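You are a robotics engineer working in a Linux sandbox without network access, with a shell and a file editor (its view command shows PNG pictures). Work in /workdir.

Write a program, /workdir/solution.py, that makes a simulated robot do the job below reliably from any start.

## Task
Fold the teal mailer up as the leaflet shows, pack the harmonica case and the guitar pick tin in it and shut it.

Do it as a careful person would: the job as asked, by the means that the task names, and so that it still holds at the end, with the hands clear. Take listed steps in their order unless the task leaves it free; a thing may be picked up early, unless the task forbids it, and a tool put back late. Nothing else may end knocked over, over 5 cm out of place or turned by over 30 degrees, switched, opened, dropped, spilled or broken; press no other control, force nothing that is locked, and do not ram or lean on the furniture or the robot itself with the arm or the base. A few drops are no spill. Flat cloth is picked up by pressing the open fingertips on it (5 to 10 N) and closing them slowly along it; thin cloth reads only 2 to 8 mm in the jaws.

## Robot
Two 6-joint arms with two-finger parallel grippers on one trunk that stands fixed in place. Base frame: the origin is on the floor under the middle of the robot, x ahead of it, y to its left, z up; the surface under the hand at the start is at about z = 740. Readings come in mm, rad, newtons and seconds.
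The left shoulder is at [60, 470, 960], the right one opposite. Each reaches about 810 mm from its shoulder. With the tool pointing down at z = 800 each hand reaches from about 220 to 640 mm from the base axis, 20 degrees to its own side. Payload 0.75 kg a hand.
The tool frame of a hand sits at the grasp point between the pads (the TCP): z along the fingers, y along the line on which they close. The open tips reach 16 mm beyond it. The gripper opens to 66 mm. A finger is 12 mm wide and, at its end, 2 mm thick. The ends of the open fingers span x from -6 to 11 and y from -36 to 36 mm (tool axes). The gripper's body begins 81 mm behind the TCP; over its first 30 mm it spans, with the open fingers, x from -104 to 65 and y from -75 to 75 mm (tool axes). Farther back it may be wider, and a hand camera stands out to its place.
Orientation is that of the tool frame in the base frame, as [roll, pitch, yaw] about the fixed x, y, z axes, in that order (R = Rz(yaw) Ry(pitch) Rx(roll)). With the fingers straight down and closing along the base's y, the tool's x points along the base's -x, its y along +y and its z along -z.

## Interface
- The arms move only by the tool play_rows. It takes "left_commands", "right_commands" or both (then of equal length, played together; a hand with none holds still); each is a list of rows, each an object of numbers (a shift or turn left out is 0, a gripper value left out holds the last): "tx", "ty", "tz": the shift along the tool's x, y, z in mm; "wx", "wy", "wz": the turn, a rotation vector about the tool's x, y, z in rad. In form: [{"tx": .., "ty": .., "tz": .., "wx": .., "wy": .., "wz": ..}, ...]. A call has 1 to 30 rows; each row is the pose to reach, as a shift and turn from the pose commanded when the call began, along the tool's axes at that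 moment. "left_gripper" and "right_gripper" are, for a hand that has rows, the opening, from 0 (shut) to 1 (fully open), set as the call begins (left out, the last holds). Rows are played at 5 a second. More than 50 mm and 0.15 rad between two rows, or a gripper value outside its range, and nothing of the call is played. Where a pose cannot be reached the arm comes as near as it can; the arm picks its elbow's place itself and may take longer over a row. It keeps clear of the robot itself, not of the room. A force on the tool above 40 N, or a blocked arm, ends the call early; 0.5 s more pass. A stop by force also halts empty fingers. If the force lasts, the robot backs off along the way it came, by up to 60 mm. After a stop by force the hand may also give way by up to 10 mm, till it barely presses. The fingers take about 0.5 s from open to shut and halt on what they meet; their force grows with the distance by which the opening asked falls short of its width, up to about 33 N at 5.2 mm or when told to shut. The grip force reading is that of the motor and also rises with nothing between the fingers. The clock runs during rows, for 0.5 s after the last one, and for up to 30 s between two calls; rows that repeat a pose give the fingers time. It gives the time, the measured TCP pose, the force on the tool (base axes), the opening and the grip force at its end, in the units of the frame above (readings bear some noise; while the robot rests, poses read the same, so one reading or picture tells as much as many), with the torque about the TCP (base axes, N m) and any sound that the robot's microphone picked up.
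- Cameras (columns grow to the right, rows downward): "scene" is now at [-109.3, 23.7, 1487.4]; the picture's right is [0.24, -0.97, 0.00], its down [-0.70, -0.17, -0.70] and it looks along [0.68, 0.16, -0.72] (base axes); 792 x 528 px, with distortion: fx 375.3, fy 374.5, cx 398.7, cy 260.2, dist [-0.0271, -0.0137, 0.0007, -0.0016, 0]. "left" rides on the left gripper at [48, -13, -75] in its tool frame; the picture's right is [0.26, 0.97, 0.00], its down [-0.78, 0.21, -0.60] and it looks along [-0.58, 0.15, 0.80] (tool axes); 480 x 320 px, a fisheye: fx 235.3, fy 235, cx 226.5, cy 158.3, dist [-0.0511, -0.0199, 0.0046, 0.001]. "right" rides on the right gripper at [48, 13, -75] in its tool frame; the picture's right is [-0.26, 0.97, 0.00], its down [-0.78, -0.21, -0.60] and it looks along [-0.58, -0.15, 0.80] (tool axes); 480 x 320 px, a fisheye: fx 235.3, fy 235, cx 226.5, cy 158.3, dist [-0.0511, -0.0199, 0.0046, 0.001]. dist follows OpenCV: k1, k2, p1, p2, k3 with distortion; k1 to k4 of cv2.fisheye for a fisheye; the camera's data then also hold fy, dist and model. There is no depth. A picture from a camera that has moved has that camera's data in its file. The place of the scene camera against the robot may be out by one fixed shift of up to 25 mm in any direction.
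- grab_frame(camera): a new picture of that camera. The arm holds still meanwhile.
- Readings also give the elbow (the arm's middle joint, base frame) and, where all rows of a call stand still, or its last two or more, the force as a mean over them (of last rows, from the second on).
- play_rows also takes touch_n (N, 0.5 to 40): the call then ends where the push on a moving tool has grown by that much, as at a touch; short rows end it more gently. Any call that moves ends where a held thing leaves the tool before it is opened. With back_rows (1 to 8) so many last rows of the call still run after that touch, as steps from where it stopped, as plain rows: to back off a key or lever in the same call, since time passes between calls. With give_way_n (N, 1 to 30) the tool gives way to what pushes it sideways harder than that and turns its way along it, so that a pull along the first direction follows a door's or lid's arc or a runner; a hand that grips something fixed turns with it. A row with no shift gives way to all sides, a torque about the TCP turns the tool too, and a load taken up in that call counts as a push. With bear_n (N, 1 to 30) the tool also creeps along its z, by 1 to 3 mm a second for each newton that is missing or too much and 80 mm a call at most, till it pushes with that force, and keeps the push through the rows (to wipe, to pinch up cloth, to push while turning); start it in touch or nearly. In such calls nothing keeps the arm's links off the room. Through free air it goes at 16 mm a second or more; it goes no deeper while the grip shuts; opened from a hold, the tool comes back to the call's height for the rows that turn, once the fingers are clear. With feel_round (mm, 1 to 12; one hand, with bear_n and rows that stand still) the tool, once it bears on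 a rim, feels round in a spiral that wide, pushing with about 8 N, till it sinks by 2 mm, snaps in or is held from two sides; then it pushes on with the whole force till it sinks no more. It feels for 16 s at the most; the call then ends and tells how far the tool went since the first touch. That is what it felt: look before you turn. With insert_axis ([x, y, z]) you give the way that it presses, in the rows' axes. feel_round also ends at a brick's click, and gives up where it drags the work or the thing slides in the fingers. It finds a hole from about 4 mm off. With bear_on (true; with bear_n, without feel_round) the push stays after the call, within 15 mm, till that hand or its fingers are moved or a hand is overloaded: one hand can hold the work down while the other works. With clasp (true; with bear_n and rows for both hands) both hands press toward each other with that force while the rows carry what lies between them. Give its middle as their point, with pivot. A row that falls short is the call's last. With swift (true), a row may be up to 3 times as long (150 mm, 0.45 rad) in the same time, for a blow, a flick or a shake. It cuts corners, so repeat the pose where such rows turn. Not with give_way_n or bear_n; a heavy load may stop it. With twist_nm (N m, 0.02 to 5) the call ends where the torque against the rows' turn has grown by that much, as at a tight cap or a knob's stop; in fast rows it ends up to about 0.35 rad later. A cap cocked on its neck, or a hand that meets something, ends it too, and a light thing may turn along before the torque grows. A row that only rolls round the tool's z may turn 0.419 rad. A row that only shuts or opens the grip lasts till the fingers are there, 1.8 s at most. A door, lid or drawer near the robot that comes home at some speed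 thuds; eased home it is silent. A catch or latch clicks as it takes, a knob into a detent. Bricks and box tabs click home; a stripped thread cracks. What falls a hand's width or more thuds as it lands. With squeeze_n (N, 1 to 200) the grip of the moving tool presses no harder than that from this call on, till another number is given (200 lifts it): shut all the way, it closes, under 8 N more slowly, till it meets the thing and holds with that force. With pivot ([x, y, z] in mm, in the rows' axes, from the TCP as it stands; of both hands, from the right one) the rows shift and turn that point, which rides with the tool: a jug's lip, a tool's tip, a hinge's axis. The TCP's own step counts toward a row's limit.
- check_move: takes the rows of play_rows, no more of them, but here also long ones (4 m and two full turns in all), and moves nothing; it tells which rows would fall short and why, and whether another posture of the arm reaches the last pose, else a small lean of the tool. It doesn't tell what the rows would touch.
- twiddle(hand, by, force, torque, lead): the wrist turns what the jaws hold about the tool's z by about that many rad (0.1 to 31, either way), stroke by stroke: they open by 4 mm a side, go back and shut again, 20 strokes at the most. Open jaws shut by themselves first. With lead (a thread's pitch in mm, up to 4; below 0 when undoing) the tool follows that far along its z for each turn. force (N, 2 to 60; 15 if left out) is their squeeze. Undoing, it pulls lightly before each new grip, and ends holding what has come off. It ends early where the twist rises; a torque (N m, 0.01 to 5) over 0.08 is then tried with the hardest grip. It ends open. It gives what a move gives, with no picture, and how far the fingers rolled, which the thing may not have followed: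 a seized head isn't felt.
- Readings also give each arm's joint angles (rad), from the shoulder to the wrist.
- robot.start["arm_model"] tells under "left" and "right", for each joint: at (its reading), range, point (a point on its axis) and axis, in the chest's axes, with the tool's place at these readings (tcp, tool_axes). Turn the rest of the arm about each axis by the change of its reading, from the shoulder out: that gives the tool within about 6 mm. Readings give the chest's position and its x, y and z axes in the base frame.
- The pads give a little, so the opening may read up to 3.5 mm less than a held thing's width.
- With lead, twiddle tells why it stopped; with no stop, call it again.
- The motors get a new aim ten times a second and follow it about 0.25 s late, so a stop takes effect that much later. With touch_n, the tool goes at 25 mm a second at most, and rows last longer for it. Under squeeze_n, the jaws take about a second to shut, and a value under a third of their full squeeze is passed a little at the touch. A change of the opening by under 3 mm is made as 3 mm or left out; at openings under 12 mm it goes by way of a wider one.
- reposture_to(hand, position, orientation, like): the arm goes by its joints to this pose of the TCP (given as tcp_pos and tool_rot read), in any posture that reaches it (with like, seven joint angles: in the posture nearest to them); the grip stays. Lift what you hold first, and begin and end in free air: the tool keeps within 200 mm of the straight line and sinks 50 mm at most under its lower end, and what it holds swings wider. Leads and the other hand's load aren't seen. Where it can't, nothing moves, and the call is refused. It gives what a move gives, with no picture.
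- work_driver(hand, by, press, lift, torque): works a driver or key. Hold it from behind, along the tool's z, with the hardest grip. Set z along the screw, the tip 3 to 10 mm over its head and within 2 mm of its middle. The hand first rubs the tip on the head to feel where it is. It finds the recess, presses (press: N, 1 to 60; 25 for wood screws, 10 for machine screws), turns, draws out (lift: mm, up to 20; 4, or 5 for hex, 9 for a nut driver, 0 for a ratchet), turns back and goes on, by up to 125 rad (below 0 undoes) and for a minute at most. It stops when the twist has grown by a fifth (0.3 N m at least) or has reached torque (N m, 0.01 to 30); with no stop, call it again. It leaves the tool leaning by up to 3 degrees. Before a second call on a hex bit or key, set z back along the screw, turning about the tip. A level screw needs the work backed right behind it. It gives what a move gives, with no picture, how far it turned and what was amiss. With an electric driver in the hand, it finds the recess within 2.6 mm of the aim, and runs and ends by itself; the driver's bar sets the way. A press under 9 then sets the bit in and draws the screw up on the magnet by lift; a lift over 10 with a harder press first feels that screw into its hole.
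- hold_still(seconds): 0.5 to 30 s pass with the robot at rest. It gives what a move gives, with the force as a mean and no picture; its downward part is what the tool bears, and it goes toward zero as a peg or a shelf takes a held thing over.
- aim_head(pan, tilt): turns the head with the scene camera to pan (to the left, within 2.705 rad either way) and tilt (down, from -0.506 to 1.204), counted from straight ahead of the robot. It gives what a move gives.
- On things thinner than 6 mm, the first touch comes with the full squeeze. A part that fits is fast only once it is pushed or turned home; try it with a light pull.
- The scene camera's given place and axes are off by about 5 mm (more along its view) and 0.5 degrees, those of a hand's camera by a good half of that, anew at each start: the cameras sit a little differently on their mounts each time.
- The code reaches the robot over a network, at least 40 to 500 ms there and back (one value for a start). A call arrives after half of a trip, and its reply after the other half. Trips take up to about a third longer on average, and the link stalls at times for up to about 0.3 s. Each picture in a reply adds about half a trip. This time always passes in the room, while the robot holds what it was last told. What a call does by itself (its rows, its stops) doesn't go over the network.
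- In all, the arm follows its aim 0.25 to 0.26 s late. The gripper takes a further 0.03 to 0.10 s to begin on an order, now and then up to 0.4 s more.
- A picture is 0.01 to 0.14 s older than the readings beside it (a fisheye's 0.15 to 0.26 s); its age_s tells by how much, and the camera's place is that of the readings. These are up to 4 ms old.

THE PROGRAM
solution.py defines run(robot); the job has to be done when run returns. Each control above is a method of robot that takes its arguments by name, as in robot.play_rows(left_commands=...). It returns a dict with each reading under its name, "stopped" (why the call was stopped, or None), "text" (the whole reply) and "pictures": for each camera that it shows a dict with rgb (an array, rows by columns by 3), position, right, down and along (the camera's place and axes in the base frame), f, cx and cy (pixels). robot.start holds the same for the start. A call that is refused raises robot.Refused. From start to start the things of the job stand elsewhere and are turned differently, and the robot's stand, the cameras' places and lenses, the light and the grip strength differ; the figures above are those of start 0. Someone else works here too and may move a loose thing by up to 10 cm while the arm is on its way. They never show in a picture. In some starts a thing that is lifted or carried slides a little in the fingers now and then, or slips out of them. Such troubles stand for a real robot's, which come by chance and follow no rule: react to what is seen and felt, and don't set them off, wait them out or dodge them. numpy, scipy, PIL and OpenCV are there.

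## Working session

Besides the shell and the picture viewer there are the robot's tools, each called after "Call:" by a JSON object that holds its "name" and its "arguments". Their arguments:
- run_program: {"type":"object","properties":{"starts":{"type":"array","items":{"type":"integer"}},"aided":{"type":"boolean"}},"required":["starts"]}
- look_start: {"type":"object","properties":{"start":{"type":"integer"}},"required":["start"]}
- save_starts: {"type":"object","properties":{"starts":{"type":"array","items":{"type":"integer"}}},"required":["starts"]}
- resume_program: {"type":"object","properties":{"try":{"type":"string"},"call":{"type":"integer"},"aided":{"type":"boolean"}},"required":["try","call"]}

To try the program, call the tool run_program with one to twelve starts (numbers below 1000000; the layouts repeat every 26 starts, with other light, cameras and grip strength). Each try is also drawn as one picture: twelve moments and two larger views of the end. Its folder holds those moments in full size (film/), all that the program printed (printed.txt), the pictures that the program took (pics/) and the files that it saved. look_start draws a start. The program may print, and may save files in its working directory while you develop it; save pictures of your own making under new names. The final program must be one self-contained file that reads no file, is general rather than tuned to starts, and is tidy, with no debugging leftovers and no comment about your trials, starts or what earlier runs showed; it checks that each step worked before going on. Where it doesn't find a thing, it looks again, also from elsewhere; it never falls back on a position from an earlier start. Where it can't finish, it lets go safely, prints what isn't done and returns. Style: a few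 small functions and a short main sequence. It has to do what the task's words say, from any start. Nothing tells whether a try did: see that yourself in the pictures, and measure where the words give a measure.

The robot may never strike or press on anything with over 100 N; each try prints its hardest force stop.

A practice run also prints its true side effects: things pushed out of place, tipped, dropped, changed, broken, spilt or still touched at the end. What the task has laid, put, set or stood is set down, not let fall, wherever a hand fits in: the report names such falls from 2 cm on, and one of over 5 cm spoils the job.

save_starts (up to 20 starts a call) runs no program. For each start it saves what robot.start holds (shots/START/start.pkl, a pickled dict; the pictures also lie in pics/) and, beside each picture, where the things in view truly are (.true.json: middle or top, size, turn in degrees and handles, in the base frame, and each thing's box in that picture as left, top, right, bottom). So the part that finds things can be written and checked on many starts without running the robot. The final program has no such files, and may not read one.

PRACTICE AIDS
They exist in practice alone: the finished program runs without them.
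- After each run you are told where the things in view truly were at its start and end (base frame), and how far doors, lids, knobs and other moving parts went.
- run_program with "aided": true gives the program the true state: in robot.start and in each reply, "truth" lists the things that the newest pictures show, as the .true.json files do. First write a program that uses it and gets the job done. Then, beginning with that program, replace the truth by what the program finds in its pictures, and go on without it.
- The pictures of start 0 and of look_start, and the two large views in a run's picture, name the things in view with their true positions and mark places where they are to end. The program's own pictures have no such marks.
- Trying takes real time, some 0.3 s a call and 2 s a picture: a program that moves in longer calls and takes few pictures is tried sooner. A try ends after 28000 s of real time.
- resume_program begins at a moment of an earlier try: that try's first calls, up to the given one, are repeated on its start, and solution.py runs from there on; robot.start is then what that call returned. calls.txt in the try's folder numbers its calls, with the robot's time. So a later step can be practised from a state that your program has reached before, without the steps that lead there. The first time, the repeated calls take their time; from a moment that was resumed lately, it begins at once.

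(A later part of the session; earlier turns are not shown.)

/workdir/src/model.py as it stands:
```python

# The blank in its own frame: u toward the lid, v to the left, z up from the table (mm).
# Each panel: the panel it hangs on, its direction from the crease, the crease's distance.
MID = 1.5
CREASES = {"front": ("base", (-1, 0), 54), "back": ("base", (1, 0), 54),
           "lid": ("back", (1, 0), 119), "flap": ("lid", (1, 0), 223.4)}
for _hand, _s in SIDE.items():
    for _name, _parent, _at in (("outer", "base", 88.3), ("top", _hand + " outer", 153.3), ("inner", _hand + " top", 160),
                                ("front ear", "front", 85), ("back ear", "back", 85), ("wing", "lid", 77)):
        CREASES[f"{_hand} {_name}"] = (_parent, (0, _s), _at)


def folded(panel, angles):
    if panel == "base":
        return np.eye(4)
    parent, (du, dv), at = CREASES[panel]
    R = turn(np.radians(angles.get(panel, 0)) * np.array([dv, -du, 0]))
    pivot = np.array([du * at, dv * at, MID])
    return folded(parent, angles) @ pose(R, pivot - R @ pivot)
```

```bash
cd /workdir && cat f/c_vision.py f/z_dev.py && cat build && cat rep && cat ed.py
```

```text
# ---------------------------------------------------------------- seeing

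class View:
    """A picture, balanced on the robot's grey, with its camera's lens and place."""

    def __init__(self, picture):
        self.lens = picture
        self.place = pose(Rotation.from_matrix(np.c_[picture["right"], picture["down"], picture["along"]]).as_matrix(),
                          picture["position"])
        rgb = cv2.GaussianBlur(picture["rgb"].astype(np.float32), (0, 0), 0.6) + 6
        low = rgb[-len(rgb) // 3::2, ::2].reshape(-1, 3)
        low = low[(low.min(1) > 20) & (low.max(1) < 1.4 * low.min(1))]
        grey = np.median(low[low[:, 1] <= np.percentile(low[:, 1], 60)], 0)
        self.rgb = rgb * (grey.mean() / grey)
        red, cyan = self.rgb[..., 0], self.rgb[..., 1:].mean(-1)
        teal = np.log(cyan / red)
        not_robot = (teal < -0.12) | (red > 1.8 * grey.mean())
        self.maps = np.dstack([cyan - red, teal, not_robot]).astype(np.float32)

    def project(self, points):
        """Pixels of points given in the camera's frame; far off the picture where the lens doesn't see them."""
        x, y, z = np.moveaxis(points, -1, 0)
        k, r = self.lens["dist"], np.hypot(x, y) + 1e-9
        angle = np.arctan2(r, z)
        if self.lens["model"] == "fisheye":
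            scale = angle * np.polyval([*k[::-1], 1], angle**2) / r
            a, b = x * scale, y * scale
        else:
            x, y, r2 = x / z, y / z, (r / z)**2
            scale = np.polyval([k[4], k[1], k[0], 1], r2)
            a = x * scale + 2 * k[2] * x * y + k[3] * (r2 + 2 * x * x)
            b = y * scale + 2 * k[3] * x * y + k[2] * (r2 + 2 * y * y)
        a = a + 9 * (angle > 1.1)
        return np.stack([self.lens["f"] * a + self.lens["cx"], self.lens["fy"] * b + self.lens["cy"]], -1)

    def sample(self, image, points):
        """The image's values at a 2-D array of base-frame points."""
        return cv2.remap(image, self.project(apply(inv(self.place), points)).astype(np.float32), None, cv2.INTER_LINEAR)

    def edges(self, T, frames, reach):
        """Match the mailer (T: its frame in the camera's) to teal's edges within `reach` mm of its outline.

        Gives the samples found, their points, edge pixels and normals, and the samples plainly not there.
        """
        which, points, away = OUTLINE.seen_from(frames, inv(T)[:3, 3])
        along = np.cross(OUTLINE.outward[which], [0, 0, 1])
        at, beyond, ahead = (self.project(apply(T, OUTLINE.place(frames, which, points + d))) for d in (0, away, along))
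        normal = unit(ahead - at) @ [[0, 1], [-1, 0]]
        scale = (normal * (beyond - at)).sum(1)[:, None]
        normal, reach = normal * np.sign(scale), np.clip(reach * np.abs(scale), 1.5, 1.2 * reach)
        offsets = np.arange(-reach.max() - 3, reach.max() + 3.5, 0.5)
        lines = (at[:, None] + normal[:, None] * offsets[:, None]).astype(np.float32)
        chroma, teal, not_robot = np.moveaxis(cv2.remap(self.maps, lines, None, cv2.INTER_LINEAR), -1, 0)
        edge = (teal[:, :-10] > 0.4) & (teal[:, :-10] - teal[:, 7:-3] > 0.3) & (not_robot[:, 7:-3] + not_robot[:, 10:] > 0.5)
        drop = (chroma[:, 3:-7] - chroma[:, 7:-3]) / (np.abs(chroma[:, :-10]) + 20)
        strength = edge * np.minimum(drop, 0.6 + 0.1 * drop) * (1 - 0.6 * (offsets[5:-5] / reach)**2)
        strength[np.abs(offsets[5:-5]) > reach] = 0
        found = strength.max(1) > 0.1
        first = strength.argmax(1)[found]
        profile = np.minimum.accumulate(np.take_along_axis(chroma[found], first[:, None] + np.arange(11), 1), 1)
        level = (profile[:, :1] + np.maximum(profile[:, -1:], profile[:, -1:] / 2)) / 2
        crossing = offsets[first] + 0.5 * np.clip((profile[:, :-1] - level) / (1e-6 - np.diff(profile)), 0, 1).sum(1)
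        middle = slice(len(offsets) // 2 - 6, len(offsets) // 2 + 7, 12)
        absent = ~found & ((teal[:, middle] > 0.4) | (not_robot[:, middle] > 0.5)).all(1)
        return which[found], points[found], at[found] + normal[found] * crossing[:, None], normal[found], which[absent]


def fit_edges(views, model, x, sigma, reaches):
    """Adjust x, trusted to sigma, until model(x) = (mailer frame in each camera, crease angles) fits the views."""
    def misfit(z):
        places, angles = model(x + z * sigma)
        frames = folded(angles)
        return np.concatenate([((view.project(apply(T, OUTLINE.place(frames, which, points))) - pixels) * normals).sum(1)
                               for view, T, (which, points, pixels, normals, _) in zip(views, places, matches)])

    z = np.zeros(len(x))
    for reach in reaches:
        places, angles = model(x + z * sigma)
        matches = [view.edges(T, folded(angles), reach) for view, T in zip(views, places)]
        error = misfit(z)
        J = np.stack([(misfit(z + 0.01 * e) - error) / 0.01 for e in np.eye(len(z))], 1)
        J[np.abs(J).max(1) > 1000] = 0
        step, spread = np.zeros(len(z)), 0.4 + reach / 10
        for width in (4, 2, 1, 1):
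            weighted = J.T / ((2 * spread)**2 + (2 * (error + J @ step) / width)**2)
            step = -np.linalg.solve(weighted @ J + np.eye(len(z)), weighted @ error + z)
        z += step
    return x + z * sigma


def support(views, place, angles, panels=NAMES, reach=3.5):
    """How many outline samples of these panels the views confirm, and how many they contradict."""
    chosen, frames = np.isin(np.array(NAMES)[OUTLINE.panel], panels), folded(angles)
    matches = [view.edges(inv(view.place) @ on_table(*place), frames, reach) for view in views]
    return np.sum([[chosen[m[0]].sum(), chosen[m[4]].sum()] for m in matches], 0)


def search_mailer(view, angles, yaw):
    """Its rough place (x, y, yaw): where on the table its shape covers the most teal."""
    inner = np.flatnonzero(OUTLINE.panel_at(OUTLINE.points - 5 * OUTLINE.outward) == OUTLINE.panel)[::3]
    points = OUTLINE.place(folded(angles), inner, (OUTLINE.points - 5 * OUTLINE.outward)[inner])
    is_teal = (view.maps[..., 1] > 0.4) & (np.abs(np.log(view.rgb[..., 1] / view.rgb[..., 2])) < 0.2)
    evidence = cv2.GaussianBlur(np.where(is_teal, 1, -view.maps[..., 2]).astype(np.float32), (0, 0), 2)
    best = np.array([380, 0, yaw])
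    for span in ([220, 300, 1.3], [30, 30, 0.2]):
        grid = np.linspace(best - span, best + span, 21)
        shifts = np.array([(x, y, TABLE) for x in grid[:, 0] for y in grid[:, 1]])
        scores = [view.sample(evidence, shifts[:, None] + points @ about("z", a).T).mean(1) for a in grid[:, 2]]
        a, xy = np.unravel_index(np.argmax(scores), np.shape(scores))
        best = np.r_[shifts[xy, :2], grid[a, 2]]
    return best


def fit_mailer(views, place, angles, reaches=(14, 9, 6, 4, 3)):
    """Its exact place and crease angles, from rough ones."""
    def model(x):
        return [inv(view.place) @ on_table(*x[:3]) for view in views], dict(zip(NAMES[1:], x[3:]))

    guess = [angles[name] for name in NAMES[1:]]
    x = fit_edges(views, model, np.r_[place, guess], np.r_[15, 15, 0.1, np.where(np.abs(guess) < 3, 1, 8)], reaches)
    return x[:3], model(x)[1]


def scan_crease(views, place, angles, name):
    """The angle of one crease that the views support best."""
    panels = [name] + [child for child in NAMES if PANELS[child][0] == name]
    return max(range(-70, 180, 6),
               key=lambda a: support(views, place, {**angles, name: a}, panels) @ [1, -0.7] - abs(a - angles[name]) / 30)


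def fit_robot(scene, shots, place):
    """Joint offsets, camera errors and the flat blank's place, from shots (hand, joint angles, view) of it."""
    def model(x):
        blank, arms = on_table(*x[:3]), dict(zip(SIDE, x[9:].reshape(2, 2, 6)))
        cameras = [moved(forward(SIDE[hand], q + arms[hand][0])[0] @ mount, arms[hand][1])
                   for (hand, q, _), mount in zip(shots, mounts)]
        return [inv(C) @ blank for C in [moved(scene.place, x[3:9])] + cameras], {}

    mounts = [inv(forward(SIDE[hand], q)[0]) @ view.place for hand, q, view in shots]
    arm = [0.008, 0.008, 0.008, 0.025, 0.025, 0.025, 2.5, 2.5, 2.5, 0.004, 0.004, 0.004]
    sigma = np.array([20, 20, 0.05] + [12] * 3 + [0.008] * 3 + arm * 2)
    x = fit_edges([scene] + [view for _, _, view in shots], model, np.r_[place, np.zeros(30)], sigma,
                  (50, 35, 20, 12, 7, 4, 3))
    arms = dict(zip(SIDE, x[9:].reshape(2, 2, 6)))
    return x[:3], {hand: arms[hand][0] for hand in SIDE}, {"scene": x[3:9], **{hand: arms[hand][1] for hand in SIDE}}


def is_red(r, g, b):
    return r > 1.5 * g


def is_yellow(r, g, b):
    return (g > 1.75 * b) & (r < 1.3 * g)


ITEMS = {"harmonica case": (is_red, (108, 40, 22)), "guitar pick tin": (is_yellow, (72, 46, 18))}


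def find_item(view, name, floor=TABLE):
    """The item's place (x, y, yaw of its long side), or None: a patch of its colour that has its footprint."""
    coloured, (length, width, height) = ITEMS[name]
    mask = coloured(*np.moveaxis(view.rgb, -1, 0)).astype(np.uint8)
    for patch in cv2.findContours(cv2.morphologyEx(mask, cv2.MORPH_CLOSE, np.ones((3, 3))),
                                  cv2.RETR_EXTERNAL, cv2.CHAIN_APPROX_SIMPLE)[0]:
        cv2.fillPoly(mask, [patch], 1)
    cells = np.dstack(np.meshgrid(np.arange(120, 680), np.arange(-650, 650), floor))
    footprint = np.minimum(*(view.sample(mask.astype(np.float32), cells + [0, 0, z]) for z in (2, height))) > 0.5
    matches = []
    for patch in cv2.findContours(footprint.astype(np.uint8), cv2.RETR_EXTERNAL, cv2.CHAIN_APPROX_SIMPLE)[0]:
        (x, y), sides, degrees = cv2.minAreaRect(patch)
        misfit = max(abs(max(sides) - length), abs(min(sides) - width))
        if misfit < 10 and cv2.contourArea(patch) > 0.65 * length * width:
            matches.append((misfit, x + 120, y - 650, np.radians(degrees + 90 * (sides[0] < sides[1]))))
    return np.array(min(matches)[1:]) if matches else None


def free_depth(view):
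    """How far ahead the table is clear in the middle, up to the white leaflet."""
    ahead = np.arange(480, 800, 4)
    rgb = view.sample(view.rgb, np.dstack(np.meshgrid(ahead, np.arange(-90, 91, 6), TABLE)))
    white = (rgb.max(-1) < 1.25 * rgb.min(-1)) & (rgb.min(-1) > np.median(rgb[:, :20, 1]))
    return min(ahead[white.sum(0) > 4], default=ahead[-1])



# ======== development only
import pickle, traceback
np.set_printoptions(suppress=True,linewidth=220,precision=1)
TN={'back':'back wall','front':'front wall','lid':'lid','flap':'tuck flap'}
for _h in SIDE: TN.update({_h+' outer':_h+' outer wall',_h+' top':_h+' wall top',_h+' inner':_h+' inner wall',_h+' wing':_h+' lid wing',_h+' front ear':_h+' front ear',_h+' back ear':_h+' back ear'})
LOG=[];DEV=dict(step='',job=None,truth=None,t=0)
class Stop(BaseException): pass
def snap(job): return dict(t=DEV['t'],step=DEV['step'],place=job.place.copy(),angles=dict(job.angles),arms={n:dict(tool=a.tool,aim=a.aim,push=a.push,width=a.width,joints=a.joints,offsets=a.offsets,measured=a.measured) for n,a in job.arms.items()})
class Proxy:
    def __init__(s,r): s.r=r
    def __getattr__(s,k):
        f=getattr(s.r,k)
        if k in('start','Refused'): return f
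        def g(**a):
            try: r=f(**a)
            except s.r.Refused as e: LOG.append(dict(kind='note',text='REFUSED %s %s'%(k,e),t=DEV['t']));raise
            DEV['t']=r.get('time_s',DEV['t'])
            if k=='grab_frame':
                DEV['truth']=r.get('truth');DEV['n']=DEV.get('n',0)+1
                LOG.append(dict(snap(DEV['job']),kind='pic',cam=a['camera'],data=dict(r['pictures'][a['camera']],rgb=cv2.imencode('.png',r['pictures'][a['camera']]['rgb'])[1]),truth=r.get('truth'),err=DEV['job'].camera_errors[a['camera']]))
            return r
        return g
def wrap(o,name):
    def deco(f):
        old=getattr(o,name);setattr(o,name,lambda *a,**k:f(old,*a,**k))
    return deco
@wrap(Job,'take')
def _(old,job,reply):
    try: old(job,reply)
    finally:
        st=[f for f in traceback.extract_stack() if f.filename==__file__ and f.name in globals() and f.name not in('run','attempt','_')]
        LOG.append(dict(snap(job),kind='move',where='%s:%d'%(st[-1].name,st[-1].lineno-globals()[st[-1].name].__code__.co_firstlineno) if st else '',reply={k:v for k,v in reply.items() if k not in('pictures','truth')}))
        if DEV['step'].startswith(TRACE): job.robot.grab_frame(camera='scene')
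@wrap(Job,'look')
def _(old,job,*d):
    before=snap(job);ok=False
    try: old(job,*d);ok=True
    finally: LOG.append(dict(snap(job),kind='look',before=before,doubt=d,ok=ok,holder=job.holder))
@wrap(Job,'__init__')
def _(old,job,robot): old(job,robot);DEV['job']=job
_attempt=attempt;_run=run
def attempt(job,name,step,*a):
    DEV['step']=name
    def once(*a):
        try: step(*a)
        except Exception as e:
            LOG.append(dict(kind='note',text='MISHAP %s: %r'%(name,e),t=DEV['t']));DEV['bad']=DEV.get('bad',0)+1
            if DEV['bad']>MISHAPS: job.robot.grab_frame(camera='scene');raise Stop
            raise
    ok=_attempt(job,name,step if step is survey else once,*a)
    if name.startswith(LAST): EXTRA(job);raise Stop
    return ok
def run(robot):
    try: _run(Proxy(robot))
    except Stop: pass
    except Exception: LOG.append(dict(kind='note',text=traceback.format_exc(),t=DEV['t']));print(traceback.format_exc()[-600:])
    finally: pickle.dump(LOG,open('log.pkl','wb'))
TRACE=('-',);LAST='-';MISHAPS=5;EXTRA=lambda job:0
__file__=run.__code__.co_filename
#!/bin/bash
# ./build [python settings]  -> dev build ; ./build final -> final build
cd /workdir
if [ "$1" == final ]; then cat f/[a-g]_*.py > solution.py; else (cat f/*.py; echo -e "$1") > solution.py; fi
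python3 -m py_compile solution.py
#!/usr/bin/env python3
"./rep RUN [step prefix for detail] ; RUN like 040 or 040_start3"
import sys;sys.path.insert(0,'/workdir')
from vt import *
short=lambda k:''.join(w[0] for w in k.split()) if ' ' in k else k[:2].upper()
def main(pat,det):
  for r in sorted(glob.glob('/workdir/runs/%s'%(pat if '_' in pat else pat+'*'))):
    L=pickle.load(open(r+'/log.pkl','rb'));print('==',r[14:],'t=%.0f'%L[-1]['t']);TA={};step=None;tp=None;shown={};worst=np.zeros(3)
    def changed():
        s=' '.join('%s %.0f'%(short(k),v) for k,v in TA.items() if abs(v-shown.get(k,0))>2.5);shown.update({k:v for k,v in TA.items() if abs(v-shown.get(k,0))>2.5});return s
    for i,e in enumerate(L):
        if e['kind']=='note': print('  !! %.0f'%e['t'],e['text'][-330:]);continue
        d=det and e['step'].startswith(det)
        if e['kind']=='pic':
            if e['truth']:
                TA.update(tangles(e['truth']));p=tplace(e['truth']);tp=tp if p is None else p
                if d and L[i-1]['kind']=='move' and p is not None:
                    t=[t for t in e['truth'] if t['name']=='teal mailer'][0]['tilt'];print('          ',dp(tp,e['place']).round(),'tilt %d'%t if t else '',changed())
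        elif e['kind']=='look':
            now={}
            for x in L[i-3:i]:
                if x['kind']=='pic' and x['truth']: now.update(tangles(x['truth']))
            if tp is None: TA.update(e['angles']);err=np.zeros(3)
            else: err=dp(e['place'],tp)
            bad=' '.join('%s %.0f(%.0f)'%(short(k),e['angles'][k],v) for k,v in now.items() if abs(e['angles'][k]-v)>(12 if k.endswith(('top','inner')) else 6));c=changed()
            if (d or not det) and (c or bad or d or np.abs(err-worst).max()>2.5): print('%4.0f %-22s'%(e['t'],e['step'].replace('the ','')),'%.0f %.0f %.0f'%(*e['place'][:2],np.degrees(e['place'][2])),'e%.0f,%.0f,%.0f'%tuple(err),'|',c,'| SEEN '+bad if bad else '','' if e['ok'] else 'LOST');worst=err
        elif d:
            B=on_table(*e['place']);prev=[x for x in L[:i] if x['kind']=='move'][-1:] or [e];s=''
            for h,a in e['arms'].items():
                b=prev[0]['arms'][h]
                if np.abs(a['aim']-b['aim']).max()>1e-6 or abs(a['width']-b['width'])>1 or np.abs(a['push']-b['push']).max()>.1:
                    m=[1,SIDE[h],1];f=lambda v:','.join('%.0f'%x for x in v)
                    s+=' %s %s lag %s F %s w%.1f'%(h[0],f(apply(inv(B)@a['tool'],TIP)*m),f((apply(a['aim'],TIP)-apply(a['tool'],TIP))@B[:3,:3]*m),f(np.array(e['reply'][h+'_contact_force'])@B[:3,:3]*m),a['width'])
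            x=[l for l in e['reply']['text'].split('\n') if l and not l.startswith(('left_','right_','chest','head','time_s','stop','left j','right j'))]
            print('  %4.0f %-14s'%(e['t'],e['where']),s,*x)
main(sys.argv[1],tuple(sys.argv[2:]))
def ed(f,*pairs):
    f='/workdir/f/'+f+'.py';s=open(f).read()
    for a,b in zip(pairs[::2],pairs[1::2]):
        if '…' in a:
            x,y=a.split('…');assert s.count(x)==1,(x,s.count(x));i=s.index(x);j=s.index(y,i+len(x));s=s[:i]+b+s[j:]
        else:
            assert s.count(a)==1,(a,s.count(a));s=s.replace(a,b)
    open(f,'w').write(s)
```

```bash
cd /workdir && cat dry2.py && cat vt.py && ls
```

```text
"dry run of the f/ build: python3 dry2.py starts... ; env ONLY=step prefix, ALL=1 also fingers"
import sys,os,numpy as np,dry
from dry import *
DEPTH=[704,612,668,668,660,660,732,660,676,660,640,700,676,660,688,712,688,700,636,712,700,712,648,660,628,664]
for n in map(int,sys.argv[1:]):
    g={'__name__':'x'};exec(compile(open('/workdir/solution.py').read(),'sol','exec'),g);m=Mock(n);Mock.rep={};Mock.last={};G=g['DEV']
    g['JOINT_STIFFNESS']*=1e6;g['TRACE']=('-',);g['MISHAPS']=0
    class P:
        @property
        def ang(s): return dict(G['job'].angles,**G.get('ang',{}))
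    m.proxy=P();m.B=lambda:G['job'].frame
    T={t['name']:np.r_[t['centre'][:2],np.radians(t['yaw']+90)] for t in m.r['truth'] if 'yaw' in t and 'centre' in t}
    class V: place=np.eye(4)
    g['Job'].view=lambda s,c:V();g['search_mailer']=lambda *a:T['teal mailer'];g['support']=lambda *a:np.array([200,0])
    g['fit_robot']=lambda s,sh,p:(p,dict.fromkeys(SIDE,np.zeros(6)),dict.fromkeys(['scene',*SIDE],np.zeros(6)))
    g['Job'].look=lambda *a:0;g['free_depth']=lambda v:DEPTH[n];g['find_item']=lambda v,k,*a:T[k];m.check_move=lambda **k:dict(text='')
    if 'packed' in g: g['packed']=lambda job,k:np.linalg.norm(T[k][:2]-job.place[:2])<70
    old=m.play_rows;held={};where={}
    def play(**a):
        r=old(**a);r['time_s']=m.n
        for h,(k,v) in zip(SIDE,g['ITEMS'].items()):
            if h+'_gripper' in a:
                if a[h+'_gripper']==0:
                    if a.get('squeeze_n',200)<25: held[h]=m.T[h][:2,3]-T[k][:2]
                    r[h+'_width']=m.r[h+'_width']=v[1][1] if h in held else 3
                elif h in held: T[k]=np.r_[m.T[h][:2,3]-held.pop(h),T[k][2]]
        return r
    m.play_rows=play;g['pickle']=type('p',(),{'dump':lambda *a:0});g['open']=lambda *a:0;m.grab_frame=lambda camera:dict(pictures=m.start['pictures'])
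    g['run'](m);W={e['t']:e for e in g['LOG'] if e['kind']=='move'}
    print('== start',n,m.n,'calls',m.rows,'rows',*[e['text'][-300:] for e in g['LOG'] if e['kind']=='note'])
    for k,v in m.rep.items():
        o={}
        for d,c in v:
            if c in W and W[c]['step'].startswith(tuple(os.environ.get('ONLY','').split(','))): o[W[c]['where']]=min(d,o.get(W[c]['where'],d))
        if o and (os.environ.get('PANELS') or '/' not in k) and 'sing' not in k: print('  ',k+':',' '.join('%s(%g)'%(a,round(b,2 if abs(b)<1 else 0)) for a,b in o.items()))
import pickle,json,sys,time,glob
for f in('a_kin','b_model','c_vision'): exec(open(f'/workdir/f/{f}.py').read())
np.set_printoptions(suppress=True,linewidth=220,precision=1)
TN={'back':'back wall','front':'front wall','lid':'lid','flap':'tuck flap'}
for _h in SIDE: TN.update({_h+' outer':_h+' outer wall',_h+' top':_h+' wall top',_h+' inner':_h+' inner wall',_h+' wing':_h+' lid wing',_h+' front ear':_h+' front ear',_h+' back ear':_h+' back ear'})
def tplace(T,name='teal mailer'):
    m=[t for t in T if t['name']==name]
    return np.r_[m[0]['centre'][:2],np.radians(m[0]['yaw']+90)] if m else None
def tangles(T): return {k:t['now'] for t in T for k,n in TN.items() if t['name']=='teal mailer '+n}
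def dp(a,b,per=360): d=a-b;d[2]=(np.degrees(d[2])+per/2)%per-per/2;return d
def draw(view,place,angles,z=3,crop=None):
    T=inv(view.place)@on_table(*place);fr=folded(angles);im=cv2.resize(view.lens['rgb'],None,fx=z,fy=z,interpolation=cv2.INTER_CUBIC)
    w,p,_=OUTLINE.seen_from(fr,inv(T)[:3,3]);m=view.edges(T,fr,3.5);Q=view.project(apply(T,OUTLINE.place(fr,w,p)))
    for i,x in zip(w,Q): cv2.circle(im,tuple(map(int,((x+.5)*z).clip(-9,9999))),2 if z>2 else 1,(255,255,0) if i in m[0] else (255,0,0) if i in m[4] else (0,0,255),-1)
    if crop:
        c=view.project(apply(T,[40,0,30]))*z;x,y=np.clip(c-np.array(crop)/2,0,np.array(im.shape[1::-1])-crop).astype(int);im=im[y:y+crop[1],x:x+crop[0]]
    return im
def sheet(ims,n=3):
    ims=list(ims)+[ims[0]*0]*(-len(ims)%n);cv2.imwrite('/workdir/v/a.png',np.vstack([np.hstack(ims[i:i+n]) for i in range(0,len(ims),n)])[...,::-1])
FLAT=dict.fromkeys(NAMES[1:],0)
__pycache__
an1.py
an10.py
an2.py
an3.py
an4.py
an5.py
an6.py
an7.py
an8.py
an9.py
build
d1.py
design.py
dr
dry.py
dry2.py
ed.py
exp
f
flat.py
geo.py
last
mk
pics
rect.py
rep
runs
shots
solution.py
src
start0
t1.py
t2.py
t3.py
t4.py
track.pkl
v
vt.py
```

```bash
cd /workdir && ./build "LAST='fold the side';TRACE=('fold the side',);MISHAPS=2" && python3 dry2.py 3 7 && cat dry.py | head -80
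```

```text
== start 3 246 calls 3418 rows
   l table: get_under:10(5) raise_wall:13(4) bend:13(2) fold_ear:15(4) fold_ear:16(2) fold_ear:17(2) fold_ear:19(-2) fold_ear:21(4) fold_ear:22(5) fold_ear:23(5)
   l jump: get_under:8(-0.32) fold_sides:12(-0.33)
   hands: bend:13(26) bend:16(26) fold_sides:15(32) fold_sides:16(31) fold_sides:18(31) fold_sides:19(35)
   r table: fold_ear:15(4) fold_ear:16(2) fold_ear:17(2) fold_ear:19(-2) fold_ear:21(4) fold_ear:22(5) fold_ear:23(5) get_under:10(5)
   r jump: fold_sides:12(-0.33)
== start 7 246 calls 3359 rows
   hands: flick:10(33) flick:11(35) flick:14(32) flick:17(24) bend:13(26) bend:16(26) fold_sides:15(32) fold_sides:16(31) fold_sides:18(31) fold_sides:19(35)
   l table: get_under:10(5) raise_wall:13(4) bend:13(2) fold_ear:15(4) fold_ear:16(2) fold_ear:17(2) fold_ear:19(-2) fold_ear:21(4) fold_ear:22(5) fold_ear:23(5)
   l jump: get_under:8(-0.32) fold_sides:12(-0.33)
   r table: fold_ear:15(4) fold_ear:16(2) fold_ear:17(2) fold_ear:19(-2) fold_ear:21(4) fold_ear:22(5) fold_ear:23(5) get_under:10(5)
   r jump: fold_sides:12(-0.33)
"kinematic dry run of solution.py: joint limits, wrist singularity, table / plate / other-arm clearance"
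import pickle,sys,json,os,numpy as np
from scipy.spatial import cKDTree
exec(open('/workdir/src/kin.py').read())
a=open('/workdir/src/arm2.py').read();exec(a[a.index('def droop'):a.index('class Bot')])
def boxpts(x,y,z,n=4): return np.array([(a,b,c) for a in np.linspace(*x,n) for b in np.linspace(*y,n) for c in np.linspace(*z,n)])
BODY=np.vstack([boxpts((-27,18),(-75,75),(-78,-97),6),boxpts((-104,-35),(-25,25),(-96,-132)),boxpts((20,62),(-25,25),(-73,-92),3),boxpts((-30,30),(-30,30),(-100,-230),4)])
def fingers(w): return np.array([(x,s*(w/2+y),z) for s in(1,-1) for z,xs,t in((-10,(-14,15),14),(-45,(-32,25),30),(-70,(-32,25),30)) for x in xs for y in(0,t)])
exec(open('/workdir/src/model.py').read())
import cv2
def rect(u0,u1,v0,v1): return [(u0,v0),(u1,v0),(u1,v1),(u0,v1)]
POLY={'base':rect(-54,54,-88,88),'front':rect(-118,-54,-85,85),'back':rect(54,119,-85,85),'lid':rect(119,223.4,-77,77),'flap':rect(223.4,282,-72,72)}
for _h,_s in SIDE.items():
    ear=[(57.5,85),(57.5,134),(101.5,134),(115.3,110),(116.5,85)]
    for n,p in (('outer',rect(-55.5,55.5,88.3,153.3)),('top',rect(-52,52,153.3,160)),('inner',rect(-51,51,160,225)),('back ear',ear),('front ear',[(-u,v) for u,v in ear]),('wing',[(123,77),(124.5,86),(141,112),(166,132),(199.5,132),(218,77)])): POLY[_h+' '+n]=[(u,v*_s) for u,v in p]
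def sdist(poly,P):
    A=np.array(poly,float);E=np.roll(A,-1,0)-A;N=np.c_[E[:,1],-E[:,0]];N/=np.linalg.norm(N,axis=1)[:,None];N*=np.sign(((A-A.mean(0))*N).sum(1))[:,None]
    d=((P[:,None,:2]-A)*N).sum(2).max(1);z=np.abs(P[:,2]-1.5)-1.5
    return np.where((d>0)&(z>0),np.hypot(d,z),np.maximum(d,z))
def dense(x,y,z,d=4): return np.stack(np.meshgrid(*[np.linspace(*r,int(abs(r[1]-r[0])/d)+2) for r in(x,y,z)]),-1).reshape(-1,3)
def parts(h,w):
    s=SIDE[h];o={'rail':dense((-27,18),(-75,75),(-78,-97)),'d405':dense((-104,-35),(-22,22),(-96,-132),5),'cam':dense((25,60),(-s*28,s*2),(-73,-90)),'body':dense((-30,30),(-30,30),(-100,-230),7)}
    for f in(1,-1):
        P=[]
        for z in np.arange(6,-71,-3.):
            P.append(dense((np.interp(-z,[-16,45],[-3,-32]),np.interp(-z,[-16,45],[9,25])),(f*w/2,f*(w/2+np.interp(-z,[-16,45],[2,30]))),(z,z),4)[::2])
        o['f+' if f==s else 'f-']=np.vstack(P)
    return o
class Mock:
    proxy=None;last={};rep={};marks=[]
    def panels(s,h,t,w):
        if s.proxy is None: return
        A=s.proxy.ang;a={k:s.last.get(k,0)*(1-t)+v*t for k,v in A.items()};T=inv(s.B())@forward(SIDE[h],s.a[h]);key=(h,round(s.r[h+'_width']))
        if key not in s.cache: s.cache[key]=parts(*key)
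        for n,poly in POLY.items():
            M=inv(folded(n,a))@T
            for k,P in s.cache[key].items():
                if sdist(poly,apply(M,P.mean(0)[None]))[0]>100: continue
                d=sdist(poly,apply(M,P)).min();name='%s %s/%s'%(h[0],k,n.replace('left','l').replace('right','r'))
                if d<(0 if k[0]=='f' else 5) and not(k[0]=='f' and (n=='base' or s.a[h] is not None and forward(SIDE[h],s.a[h])[2,3]<755)): w.setdefault(name,[]).append((round(d),round(t,1)))
    cache={}
    def B(s):
        m=[t for t in s.r['truth'] if t['name']=='teal mailer'][0]
        if s.proxy is not None and 'moved' in s.proxy.__dict__:
            B=s.proxy.__dict__.pop('moved');m['centre']=[B[0,3],B[1,3],741];m['yaw']=np.degrees(np.arctan2(B[1,0],B[0,0]))-90
        return pose(rz(np.radians(m['yaw']+90)),list(m['centre'][:2])+[740])
    class Refused(Exception): pass
    def __init__(s,n):
        s.start=pickle.load(open('/workdir/shots/%d/start.pkl'%n,'rb'));s.r={k:v for k,v in s.start.items() if k!='pictures'}
        s.r['truth']=s.start['truth']=json.load(open('/workdir/shots/%d/pics/000_scene.true.json'%n))['things'];s.n=0
        s.T={h:pose(Rot.from_euler('xyz',s.r[h+'_tool_rot']).as_matrix(),s.r[h+'_tcp_pos']) for h in SIDE}
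        s.q={h:np.delete(s.r[h+'_joint angles'],2) for h in SIDE};s.rows=0;s.a=dict(s.q)
    def pts(s,h):
        T,sh,el,wr=forward(SIDE[h],s.a[h],True);return np.vstack([apply(T,np.vstack([BODY,fingers(s.r[h+'_width'])]))])
    def play_rows(s,**a):
        pw={};s.n+=1;T0=dict(s.T);hs=[h for h in SIDE if h+'_commands' in a];w={}
        def note(k,v,lim):
            if v<lim: w[k]=round(min(w.get(k,v),v),2)
        for h in hs:
            if h+'_gripper' in a: s.r[h+'_width']=66*a[h+'_gripper']
        for i in range(len(a[hs[0]+'_commands'])):
            s.rows+=1
            for h in hs:
                r=a[h+'_commands'][i];T=T0[h]@pose(turn([r.get(k,0) for k in('wx','wy','wz')]),[r.get(k,0) for k in('tx','ty','tz')])
                D=inv(s.T[h])@T;assert 'q' in r or np.linalg.norm(D[:3,3])<50 and np.linalg.norm(rotvec(D[:3,:3]))<.15,('row too long',s.n,i,h)
                q=r['q'] if 'q' in r else inverse(SIDE[h],T,s.q[h]);note(h[0]+' jump',-np.abs(q-s.q[h]).max(),-.3);s.q[h]=q;s.T[h]=T;sg,bd=droop(SIDE[h],q);s.a[h]=np.clip(s.a[h],q+sg-bd,q+sg+bd)
                note(h[0]+' limit%d'%np.minimum(q-Q_LOW,Q_HIGH-q).argmin(),np.minimum(q-Q_LOW,Q_HIGH-q).min(),.12);note(h[0]+' sing',abs(q[4])+('q' in r),.12);note(h[0]+' elbow',q[2]-UPPER_BEND,.45)
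                P=s.pts(h);note(h[0]+' table',P[:,2].min()-740,6);m=P[:,0]<195
                if m.any(): note(h[0]+' plate',P[m,2].min()-833,10)
            for h in SIDE: s.panels(h,(i+1)/len(a[hs[0]+'_commands']),pw)
            note('hands',cKDTree(s.pts('left')).query(s.pts('right'))[0].min(),35)
        if s.proxy: s.last=dict(s.proxy.ang)
        for k,v in pw.items():
            if os.environ.get('ALL') or k[2]!='f': s.rep.setdefault(k,[]).append((min(v)[0],s.n))
        for k,v in w.items(): s.rep.setdefault(k,[]).append((v,s.n))
        if os.environ.get('V'): print('   [call %d]'%s.n,{k:float(v) for k,v in w.items()},*[h[0]+str(s.q[h].round(1)) for h in hs])
        for h in hs:
            T=forward(SIDE[h],s.a[h]);s.r[h+'_tcp_pos']=list(T[:3,3]);s.r[h+'_tool_rot']=list(Rot.from_matrix(T[:3,:3]).as_euler('xyz'));s.r[h+'_joint angles']=list(np.insert(s.a[h],2,0))
        return dict(s.r,stopped=None,text='time_s')
    def hold_still(s,seconds): s.n+=1;return dict(s.r,stopped=None,text='time_s')
```

Call:
{"name": "run_program", "arguments": {"starts": [1,3,7,15], "aided": true}}

```text
start 1: the program ran to its end; ended at 365 s after 217 calls; force stops 0; side effects: parcel is still touched; picture: runs/041_start1/film.png
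truly, at the start (base frame, mm): teal mailer middle [258.0, 12.0, 741.0], turned -107.0 degrees; harmonica case middle [332.0, 406.0, 751.0], turned 26.0 degrees; teal mailer inside top [262.0, 10.0, 743.0], turned -107.0 degrees; guitar pick tin middle [302.0, -288.0, 749.0], turned -73.0 degrees; teal mailer left wall top middle [303.0, 162.0, 741.0], turned to 0.0 degrees (shut 90.0, open 0.0); teal mailer left inner wall middle [313.0, 196.0, 741.0], turned to 0.0 degrees (shut 90.0, open 0.0); teal mailer left outer wall middle [293.0, 127.0, 741.0], turned to -0.0 degrees (shut 90.0, open 0.0); teal mailer right back ear middle [308.0, -117.0, 741.0], turned to 0.0 degrees (shut 90.0, open 0.0); teal mailer right outer wall middle [223.0, -104.0, 741.0], turned to -0.0 degrees (shut 90.0, open 0.0); teal mailer back wall middle [341.0, -13.0, 741.0], turned to -0.0 degrees (shut 90.0, open 0.0); teal mailer right wall top middle [213.0, -139.0, 741.0], turned to 0.0 degrees (shut 90.0, open 0.0); teal mailer left back ear middle [371.0, 91.0, 741.0], turned to 0.0 degrees (shut 90.0, open 0.0); teal mailer left front ear middle [208.0, 140.0, 741.0], turned to -0.0 degrees (shut 90.0, open 0.0); teal mailer right lid wing middle [393.0, -134.0, 741.0], turned to 0.0 degrees (shut 90.0, open 0.0); teal mailer right inner wall middle [203.0, -172.0, 741.0], turned to 0.0 degrees (shut 90.0, open 0.0); teal mailer right front ear middle [145.0, -68.0, 741.0], turned to -0.0 degrees (shut 90.0, open 0.0)
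truly, at the end (base frame, mm): teal mailer middle [411.0, 4.0, 741.0], turned -89.0 degrees; harmonica case middle [332.0, 406.0, 751.0], turned 26.0 degrees; teal mailer inside top [415.0, 4.0, 743.0], turned -89.0 degrees; guitar pick tin middle [337.0, -426.0, 751.0], turned -73.0 degrees; teal mailer front wall middle [358.0, 4.0, 774.0], turned to 91.5 degrees (shut 90.0, open 0.0); teal mailer back wall middle [471.0, 5.0, 774.0], turned to 80.8 degrees (shut 90.0, open 0.0); teal mailer left back ear middle [446.0, 84.0, 776.0], turned to 102.8 degrees (shut 90.0, open 0.0); teal mailer right outer wall middle [413.0, -117.0, 742.0], turned to 0.1 degrees (shut 90.0, open 0.0); teal mailer right front ear middle [345.0, -101.0, 773.0], turned to -36.0 degrees (shut 90.0, open 0.0); teal mailer lid middle [515.0, 5.0, 841.0], turned to -38.8 degrees (shut 90.0, open 0.0); teal mailer left front ear middle [343.0, 108.0, 773.0], turned to -35.9 degrees (shut 90.0, open 0.0); teal mailer left outer wall middle [410.0, 125.0, 742.0], turned to 0.3 degrees (shut 90.0, open 0.0); teal mailer right wall top middle [413.0, -153.0, 742.0], turned to 0.2 degrees (shut 90.0, open 0.0); teal mailer right lid wing middle [516.0, -96.0, 841.0], turned to 0.0 degrees (shut 90.0, open 0.0); teal mailer left inner wall middle [409.0, 196.0, 743.0], turned to -0.1 degrees (shut 90.0, open 0.0); teal mailer left wall top middle [410.0, 161.0, 742.0], turned to 0.7 degrees (shut 90.0, open 0.0)
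truly, parts that move: teal mailer left wall top turns from 90 (shut) to 0 (open) degrees: 0 at the start, 0 to 1 on the way, 0.7 at the end; teal mailer left inner wall turns from 90 (shut) to 0 (open) degrees: 0 at the start, -0.1 to 0 on the way, -0.1 at the end; teal mailer left outer wall turns from 90 (shut) to 0 (open) degrees: -0 at the start, -0 to 0.3 on the way, 0.3 at the end; teal mailer right back ear turns from 90 (shut) to 0 (open) degrees: 0 at the start, -77.2 to 0 on the way, -41.7 at the end; teal mailer right outer wall turns from 90 (shut) to 0 (open) degrees: -0 at the start, -0 to 0.1 on the way, 0.1 at the end; teal mailer back wall turns from 90 (shut) to 0 (open) degrees: -0 at the start, -0 to 160.9 on the way, 80.8 at the end; teal mailer right wall top turns from 90 (shut) to 0 (open) degrees: 0 at the start, 0 to 0.3 on the way, 0.2 at the end; teal mailer left back ear turns from 90 (shut) to 0 (open) degrees: 0 at the start, -77.2 to 172 on the way, 102.8 at the end
fold the front wall: the front stands at 145 degrees
fold the left back ear: the left back ear stands at 164 degrees

start 3: the program ran to its end; ended at 437 s after 262 calls; force stops 0; side effects: parcel is still touched; picture: runs/041_start3/film.png
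truly, at the start (base frame, mm): teal mailer middle [328.0, 12.0, 741.0], turned -75.0 degrees; harmonica case middle [290.0, 334.0, 751.0], turned -75.0 degrees; teal mailer inside top [332.0, 13.0, 743.0], turned -75.0 degrees; guitar pick tin middle [409.0, -323.0, 749.0], turned -116.0 degrees; teal mailer left outer wall middle [297.0, 128.0, 741.0], turned to -0.0 degrees (shut 90.0, open 0.0); teal mailer left wall top middle [287.0, 163.0, 741.0], turned to 0.0 degrees (shut 90.0, open 0.0); teal mailer left back ear middle [382.0, 139.0, 741.0], turned to 0.0 degrees (shut 90.0, open 0.0); teal mailer left inner wall middle [278.0, 197.0, 741.0], turned to 0.0 degrees (shut 90.0, open 0.0); teal mailer left front ear middle [218.0, 94.0, 741.0], turned to -0.0 degrees (shut 90.0, open 0.0); teal mailer back wall middle [412.0, 34.0, 741.0], turned to -0.0 degrees (shut 90.0, open 0.0); teal mailer left lid wing middle [467.0, 154.0, 741.0], turned to 0.0 degrees (shut 90.0, open 0.0); teal mailer right outer wall middle [360.0, -105.0, 741.0], turned to -0.0 degrees (shut 90.0, open 0.0); teal mailer right front ear middle [275.0, -116.0, 741.0], turned to -0.0 degrees (shut 90.0, open 0.0); teal mailer right wall top middle [370.0, -140.0, 741.0], turned to 0.0 degrees (shut 90.0, open 0.0); teal mailer front wall middle [245.0, -11.0, 741.0], turned to 0.0 degrees (shut 90.0, open 0.0); teal mailer right inner wall middle [379.0, -174.0, 741.0], turned to 0.0 degrees (shut 90.0, open 0.0)
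truly, at the end (base frame, mm): teal mailer middle [408.0, 3.0, 741.0], turned -90.0 degrees; harmonica case middle [335.0, 423.0, 751.0], turned -76.0 degrees; teal mailer inside top [412.0, 3.0, 743.0], turned -90.0 degrees; guitar pick tin middle [324.0, -427.0, 751.0], turned -116.0 degrees; teal mailer front wall middle [355.0, 3.0, 774.0], turned to 92.1 degrees (shut 90.0, open 0.0); teal mailer back wall middle [466.0, 2.0, 774.0], turned to 82.2 degrees (shut 90.0, open 0.0); teal mailer right outer wall middle [407.0, -118.0, 742.0], turned to 0.0 degrees (shut 90.0, open 0.0); teal mailer left back ear middle [443.0, 82.0, 775.0], turned to 102.8 degrees (shut 90.0, open 0.0); teal mailer right front ear middle [339.0, -101.0, 773.0], turned to -38.4 degrees (shut 90.0, open 0.0); teal mailer lid middle [509.0, 2.0, 841.0], turned to -39.8 degrees (shut 90.0, open 0.0); teal mailer right wall top middle [406.0, -154.0, 742.0], turned to 0.1 degrees (shut 90.0, open 0.0); teal mailer left outer wall middle [408.0, 124.0, 742.0], turned to 0.2 degrees (shut 90.0, open 0.0); teal mailer left front ear middle [341.0, 107.0, 773.0], turned to -38.4 degrees (shut 90.0, open 0.0); teal mailer right lid wing middle [508.0, -99.0, 841.0], turned to -0.0 degrees (shut 90.0, open 0.0); teal mailer right inner wall middle [406.0, -190.0, 742.0], turned to -0.0 degrees (shut 90.0, open 0.0); teal mailer left inner wall middle [409.0, 195.0, 742.0], turned to -0.0 degrees (shut 90.0, open 0.0)
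truly, parts that move: teal mailer left outer wall turns from 90 (shut) to 0 (open) degrees: -0 at the start, -0 to 0.2 on the way, 0.2 at the end; teal mailer left wall top turns from 90 (shut) to 0 (open) degrees: 0 at the start, 0 to 1.2 on the way, 0.9 at the end; teal mailer left back ear turns from 90 (shut) to 0 (open) degrees: 0 at the start, -78.5 to 172 on the way, 102.8 at the end; teal mailer left inner wall turns from 90 (shut) to 0 (open) degrees: 0 at the start, 0 to 0 on the way, -0 at the end; teal mailer left front ear turns from 90 (shut) to 0 (open) degrees: -0 at the start, -70.4 to 24.9 on the way, -38.4 at the end; teal mailer back wall turns from 90 (shut) to 0 (open) degrees: -0 at the start, -0 to 161.3 on the way, 82.2 at the end; teal mailer left lid wing turns from 90 (shut) to 0 (open) degrees: 0 at the start, -1.4 to 8.1 on the way, 1.3 at the end; teal mailer right outer wall turns from 90 (shut) to 0 (open) degrees: -0 at the start, -0 to 0.1 on the way, 0 at the end
fold the front wall: the front stands at 131 degrees
fold the left back ear: the left back ear stands at 170 degrees

start 7: the program ran to its end; ended at 429 s after 270 calls; force stops 1, the hardest at 40 N; side effects: parcel is still touched; picture: runs/041_start7/film.png
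truly, at the start (base frame, mm): teal mailer middle [370.0, 9.0, 741.0], turned -58.0 degrees; harmonica case middle [336.0, 350.0, 751.0], turned -66.0 degrees; teal mailer inside top [373.0, 11.0, 743.0], turned -58.0 degrees; guitar pick tin middle [345.0, -268.0, 749.0], turned -44.0 degrees; teal mailer left outer wall middle [306.0, 111.0, 741.0], turned to -0.0 degrees (shut 90.0, open 0.0); teal mailer left wall top middle [286.0, 142.0, 741.0], turned to 0.0 degrees (shut 90.0, open 0.0); teal mailer left back ear middle [384.0, 146.0, 741.0], turned to 0.0 degrees (shut 90.0, open 0.0); teal mailer left inner wall middle [268.0, 172.0, 741.0], turned to 0.0 degrees (shut 90.0, open 0.0); teal mailer right front ear middle [356.0, -128.0, 741.0], turned to -0.0 degrees (shut 90.0, open 0.0); teal mailer front wall middle [297.0, -37.0, 741.0], turned to 0.0 degrees (shut 90.0, open 0.0); teal mailer left front ear middle [240.0, 56.0, 741.0], turned to -0.0 degrees (shut 90.0, open 0.0); teal mailer right outer wall middle [434.0, -93.0, 741.0], turned to -0.0 degrees (shut 90.0, open 0.0); teal mailer left lid wing middle [461.0, 186.0, 741.0], turned to 0.0 degrees (shut 90.0, open 0.0); teal mailer right wall top middle [453.0, -124.0, 741.0], turned to 0.0 degrees (shut 90.0, open 0.0); teal mailer back wall middle [443.0, 55.0, 741.0], turned to -0.0 degrees (shut 90.0, open 0.0); teal mailer right inner wall middle [472.0, -154.0, 741.0], turned to 0.0 degrees (shut 90.0, open 0.0)
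truly, at the end (base frame, mm): teal mailer middle [419.0, 0.0, 741.0], turned -91.0 degrees; harmonica case middle [338.0, 427.0, 751.0], turned -66.0 degrees; teal mailer inside top [423.0, 0.0, 743.0], turned -91.0 degrees; guitar pick tin middle [335.0, -428.0, 751.0], turned -44.0 degrees; teal mailer front wall middle [366.0, 0.0, 774.0], turned to 92.0 degrees (shut 90.0, open 0.0); teal mailer back wall middle [478.0, -1.0, 774.0], turned to 81.2 degrees (shut 90.0, open 0.0); teal mailer right outer wall middle [418.0, -121.0, 742.0], turned to 0.0 degrees (shut 90.0, open 0.0); teal mailer left back ear middle [456.0, 80.0, 776.0], turned to 99.6 degrees (shut 90.0, open 0.0); teal mailer right front ear middle [351.0, -103.0, 773.0], turned to -37.8 degrees (shut 90.0, open 0.0); teal mailer right back ear middle [493.0, -103.0, 770.0], turned to -43.4 degrees (shut 90.0, open 0.0); teal mailer lid middle [522.0, -1.0, 841.0], turned to -39.4 degrees (shut 90.0, open 0.0); teal mailer left front ear middle [353.0, 104.0, 773.0], turned to -37.7 degrees (shut 90.0, open 0.0); teal mailer left outer wall middle [421.0, 121.0, 742.0], turned to 0.3 degrees (shut 90.0, open 0.0); teal mailer right wall top middle [417.0, -157.0, 742.0], turned to 0.1 degrees (shut 90.0, open 0.0); teal mailer right lid wing middle [521.0, -102.0, 841.0], turned to 0.0 degrees (shut 90.0, open 0.0); teal mailer right inner wall middle [417.0, -192.0, 742.0], turned to -0.0 degrees (shut 90.0, open 0.0)
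truly, parts that move: teal mailer left outer wall turns from 90 (shut) to 0 (open) degrees: -0 at the start, -0 to 0.3 on the way, 0.3 at the end; teal mailer left wall top turns from 90 (shut) to 0 (open) degrees: 0 at the start, 0 to 1.1 on the way, 1 at the end; teal mailer left back ear turns from 90 (shut) to 0 (open) degrees: 0 at the start, -78 to 172 on the way, 99.6 at the end; teal mailer left inner wall turns from 90 (shut) to 0 (open) degrees: 0 at the start, 0 to 0 on the way, -0 at the end; teal mailer right front ear turns from 90 (shut) to 0 (open) degrees: -0 at the start, -70 to 0.9 on the way, -37.8 at the end; teal mailer front wall turns from 90 (shut) to 0 (open) degrees: 0 at the start, 0 to 158.6 on the way, 92 at the end; teal mailer left front ear turns from 90 (shut) to 0 (open) degrees: -0 at the start, -70 to 31.5 on the way, -37.7 at the end; teal mailer right outer wall turns from 90 (shut) to 0 (open) degrees: -0 at the start, -0 to 0.1 on the way, 0 at the end
fold the front wall: the front stands at 152 degrees
fold the front wall: stopped in row 15 (right hand): the force on the tool passed its limit at 40 N (the readings are from after the stop); the commanded pose is now the measured one

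start 15: the program ran to its end; ended at 447 s after 297 calls; force stops 2, the hardest at 40 N; side effects: parcel is still touched; picture: runs/041_start15/film.png
truly, at the start (base frame, mm): teal mailer middle [433.0, 105.0, 741.0], turned -53.0 degrees; harmonica case middle [389.0, 384.0, 751.0], turned -47.0 degrees; teal mailer inside top [436.0, 107.0, 743.0], turned -53.0 degrees; guitar pick tin middle [487.0, -266.0, 749.0], turned -118.0 degrees; teal mailer left back ear middle [435.0, 243.0, 741.0], turned to 0.0 degrees (shut 90.0, open 0.0); teal mailer left outer wall middle [360.0, 201.0, 741.0], turned to -0.0 degrees (shut 90.0, open 0.0); teal mailer left wall top middle [338.0, 229.0, 741.0], turned to 0.0 degrees (shut 90.0, open 0.0); teal mailer left lid wing middle [509.0, 289.0, 741.0], turned to 0.0 degrees (shut 90.0, open 0.0); teal mailer left inner wall middle [317.0, 258.0, 741.0], turned to 0.0 degrees (shut 90.0, open 0.0); teal mailer back wall middle [502.0, 157.0, 741.0], turned to -0.0 degrees (shut 90.0, open 0.0); teal mailer lid middle [570.0, 208.0, 741.0], turned to -0.0 degrees (shut 90.0, open 0.0); teal mailer left front ear middle [300.0, 140.0, 741.0], turned to -0.0 degrees (shut 90.0, open 0.0); teal mailer front wall middle [365.0, 52.0, 741.0], turned to 0.0 degrees (shut 90.0, open 0.0); teal mailer tuck flap middle [634.0, 257.0, 741.0], turned to -0.0 degrees (shut 90.0, open 0.0); teal mailer right back ear middle [567.0, 69.0, 741.0], turned to 0.0 degrees (shut 90.0, open 0.0); teal mailer right front ear middle [431.0, -34.0, 741.0], turned to -0.0 degrees (shut 90.0, open 0.0)
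truly, at the end (base frame, mm): teal mailer middle [414.0, 6.0, 741.0], turned -87.0 degrees; harmonica case middle [331.0, 428.0, 751.0], turned -48.0 degrees; teal mailer inside top [418.0, 6.0, 743.0], turned -87.0 degrees; guitar pick tin middle [342.0, -424.0, 751.0], turned -117.0 degrees; teal mailer front wall middle [361.0, 3.0, 774.0], turned to 91.1 degrees (shut 90.0, open 0.0); teal mailer back wall middle [474.0, 10.0, 774.0], turned to 80.0 degrees (shut 90.0, open 0.0); teal mailer right outer wall middle [421.0, -115.0, 742.0], turned to 0.0 degrees (shut 90.0, open 0.0); teal mailer left back ear middle [446.0, 89.0, 776.0], turned to 100.5 degrees (shut 90.0, open 0.0); teal mailer right front ear middle [353.0, -102.0, 773.0], turned to -36.3 degrees (shut 90.0, open 0.0); teal mailer right back ear middle [494.0, -93.0, 770.0], turned to -36.8 degrees (shut 90.0, open 0.0); teal mailer lid middle [519.0, 12.0, 839.0], turned to -39.8 degrees (shut 90.0, open 0.0); teal mailer right wall top middle [423.0, -151.0, 742.0], turned to 0.2 degrees (shut 90.0, open 0.0); teal mailer left outer wall middle [407.0, 127.0, 742.0], turned to 0.1 degrees (shut 90.0, open 0.0); teal mailer left front ear middle [341.0, 106.0, 773.0], turned to -36.2 degrees (shut 90.0, open 0.0); teal mailer right lid wing middle [525.0, -89.0, 839.0], turned to -0.0 degrees (shut 90.0, open 0.0); teal mailer left inner wall middle [403.0, 198.0, 742.0], turned to -0.0 degrees (shut 90.0, open 0.0)
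truly, parts that move: teal mailer left back ear turns from 90 (shut) to 0 (open) degrees: 0 at the start, -78.7 to 172 on the way, 100.5 at the end; teal mailer left outer wall turns from 90 (shut) to 0 (open) degrees: -0 at the start, -0.1 to 0.8 on the way, 0.1 at the end; teal mailer left wall top turns from 90 (shut) to 0 (open) degrees: 0 at the start, 0 to 1 on the way, 0.7 at the end; teal mailer left lid wing turns from 90 (shut) to 0 (open) degrees: 0 at the start, -2.6 to 6.3 on the way, 1.4 at the end; teal mailer left inner wall turns from 90 (shut) to 0 (open) degrees: 0 at the start, 0 to 0 on the way, -0 at the end; teal mailer back wall turns from 90 (shut) to 0 (open) degrees: -0 at the start, -0 to 161.3 on the way, 80 at the end; teal mailer lid turns from 90 (shut) to 0 (open) degrees: -0 at the start, -82.2 to 2.2 on the way, -39.8 at the end; teal mailer left front ear turns from 90 (shut) to 0 (open) degrees: -0 at the start, -67.4 to 33.9 on the way, -36.2 at the end
fold the back wall: stopped in row 21 (left hand): the force on the tool passed its limit at 40 N (the readings are from after the stop); the commanded pose is now the measured one
fold the left back ear: stopped in row 2 (right hand): the force on the tool passed its limit at 40 N (the readings are from after the stop); the commanded pose is now the measured one
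```

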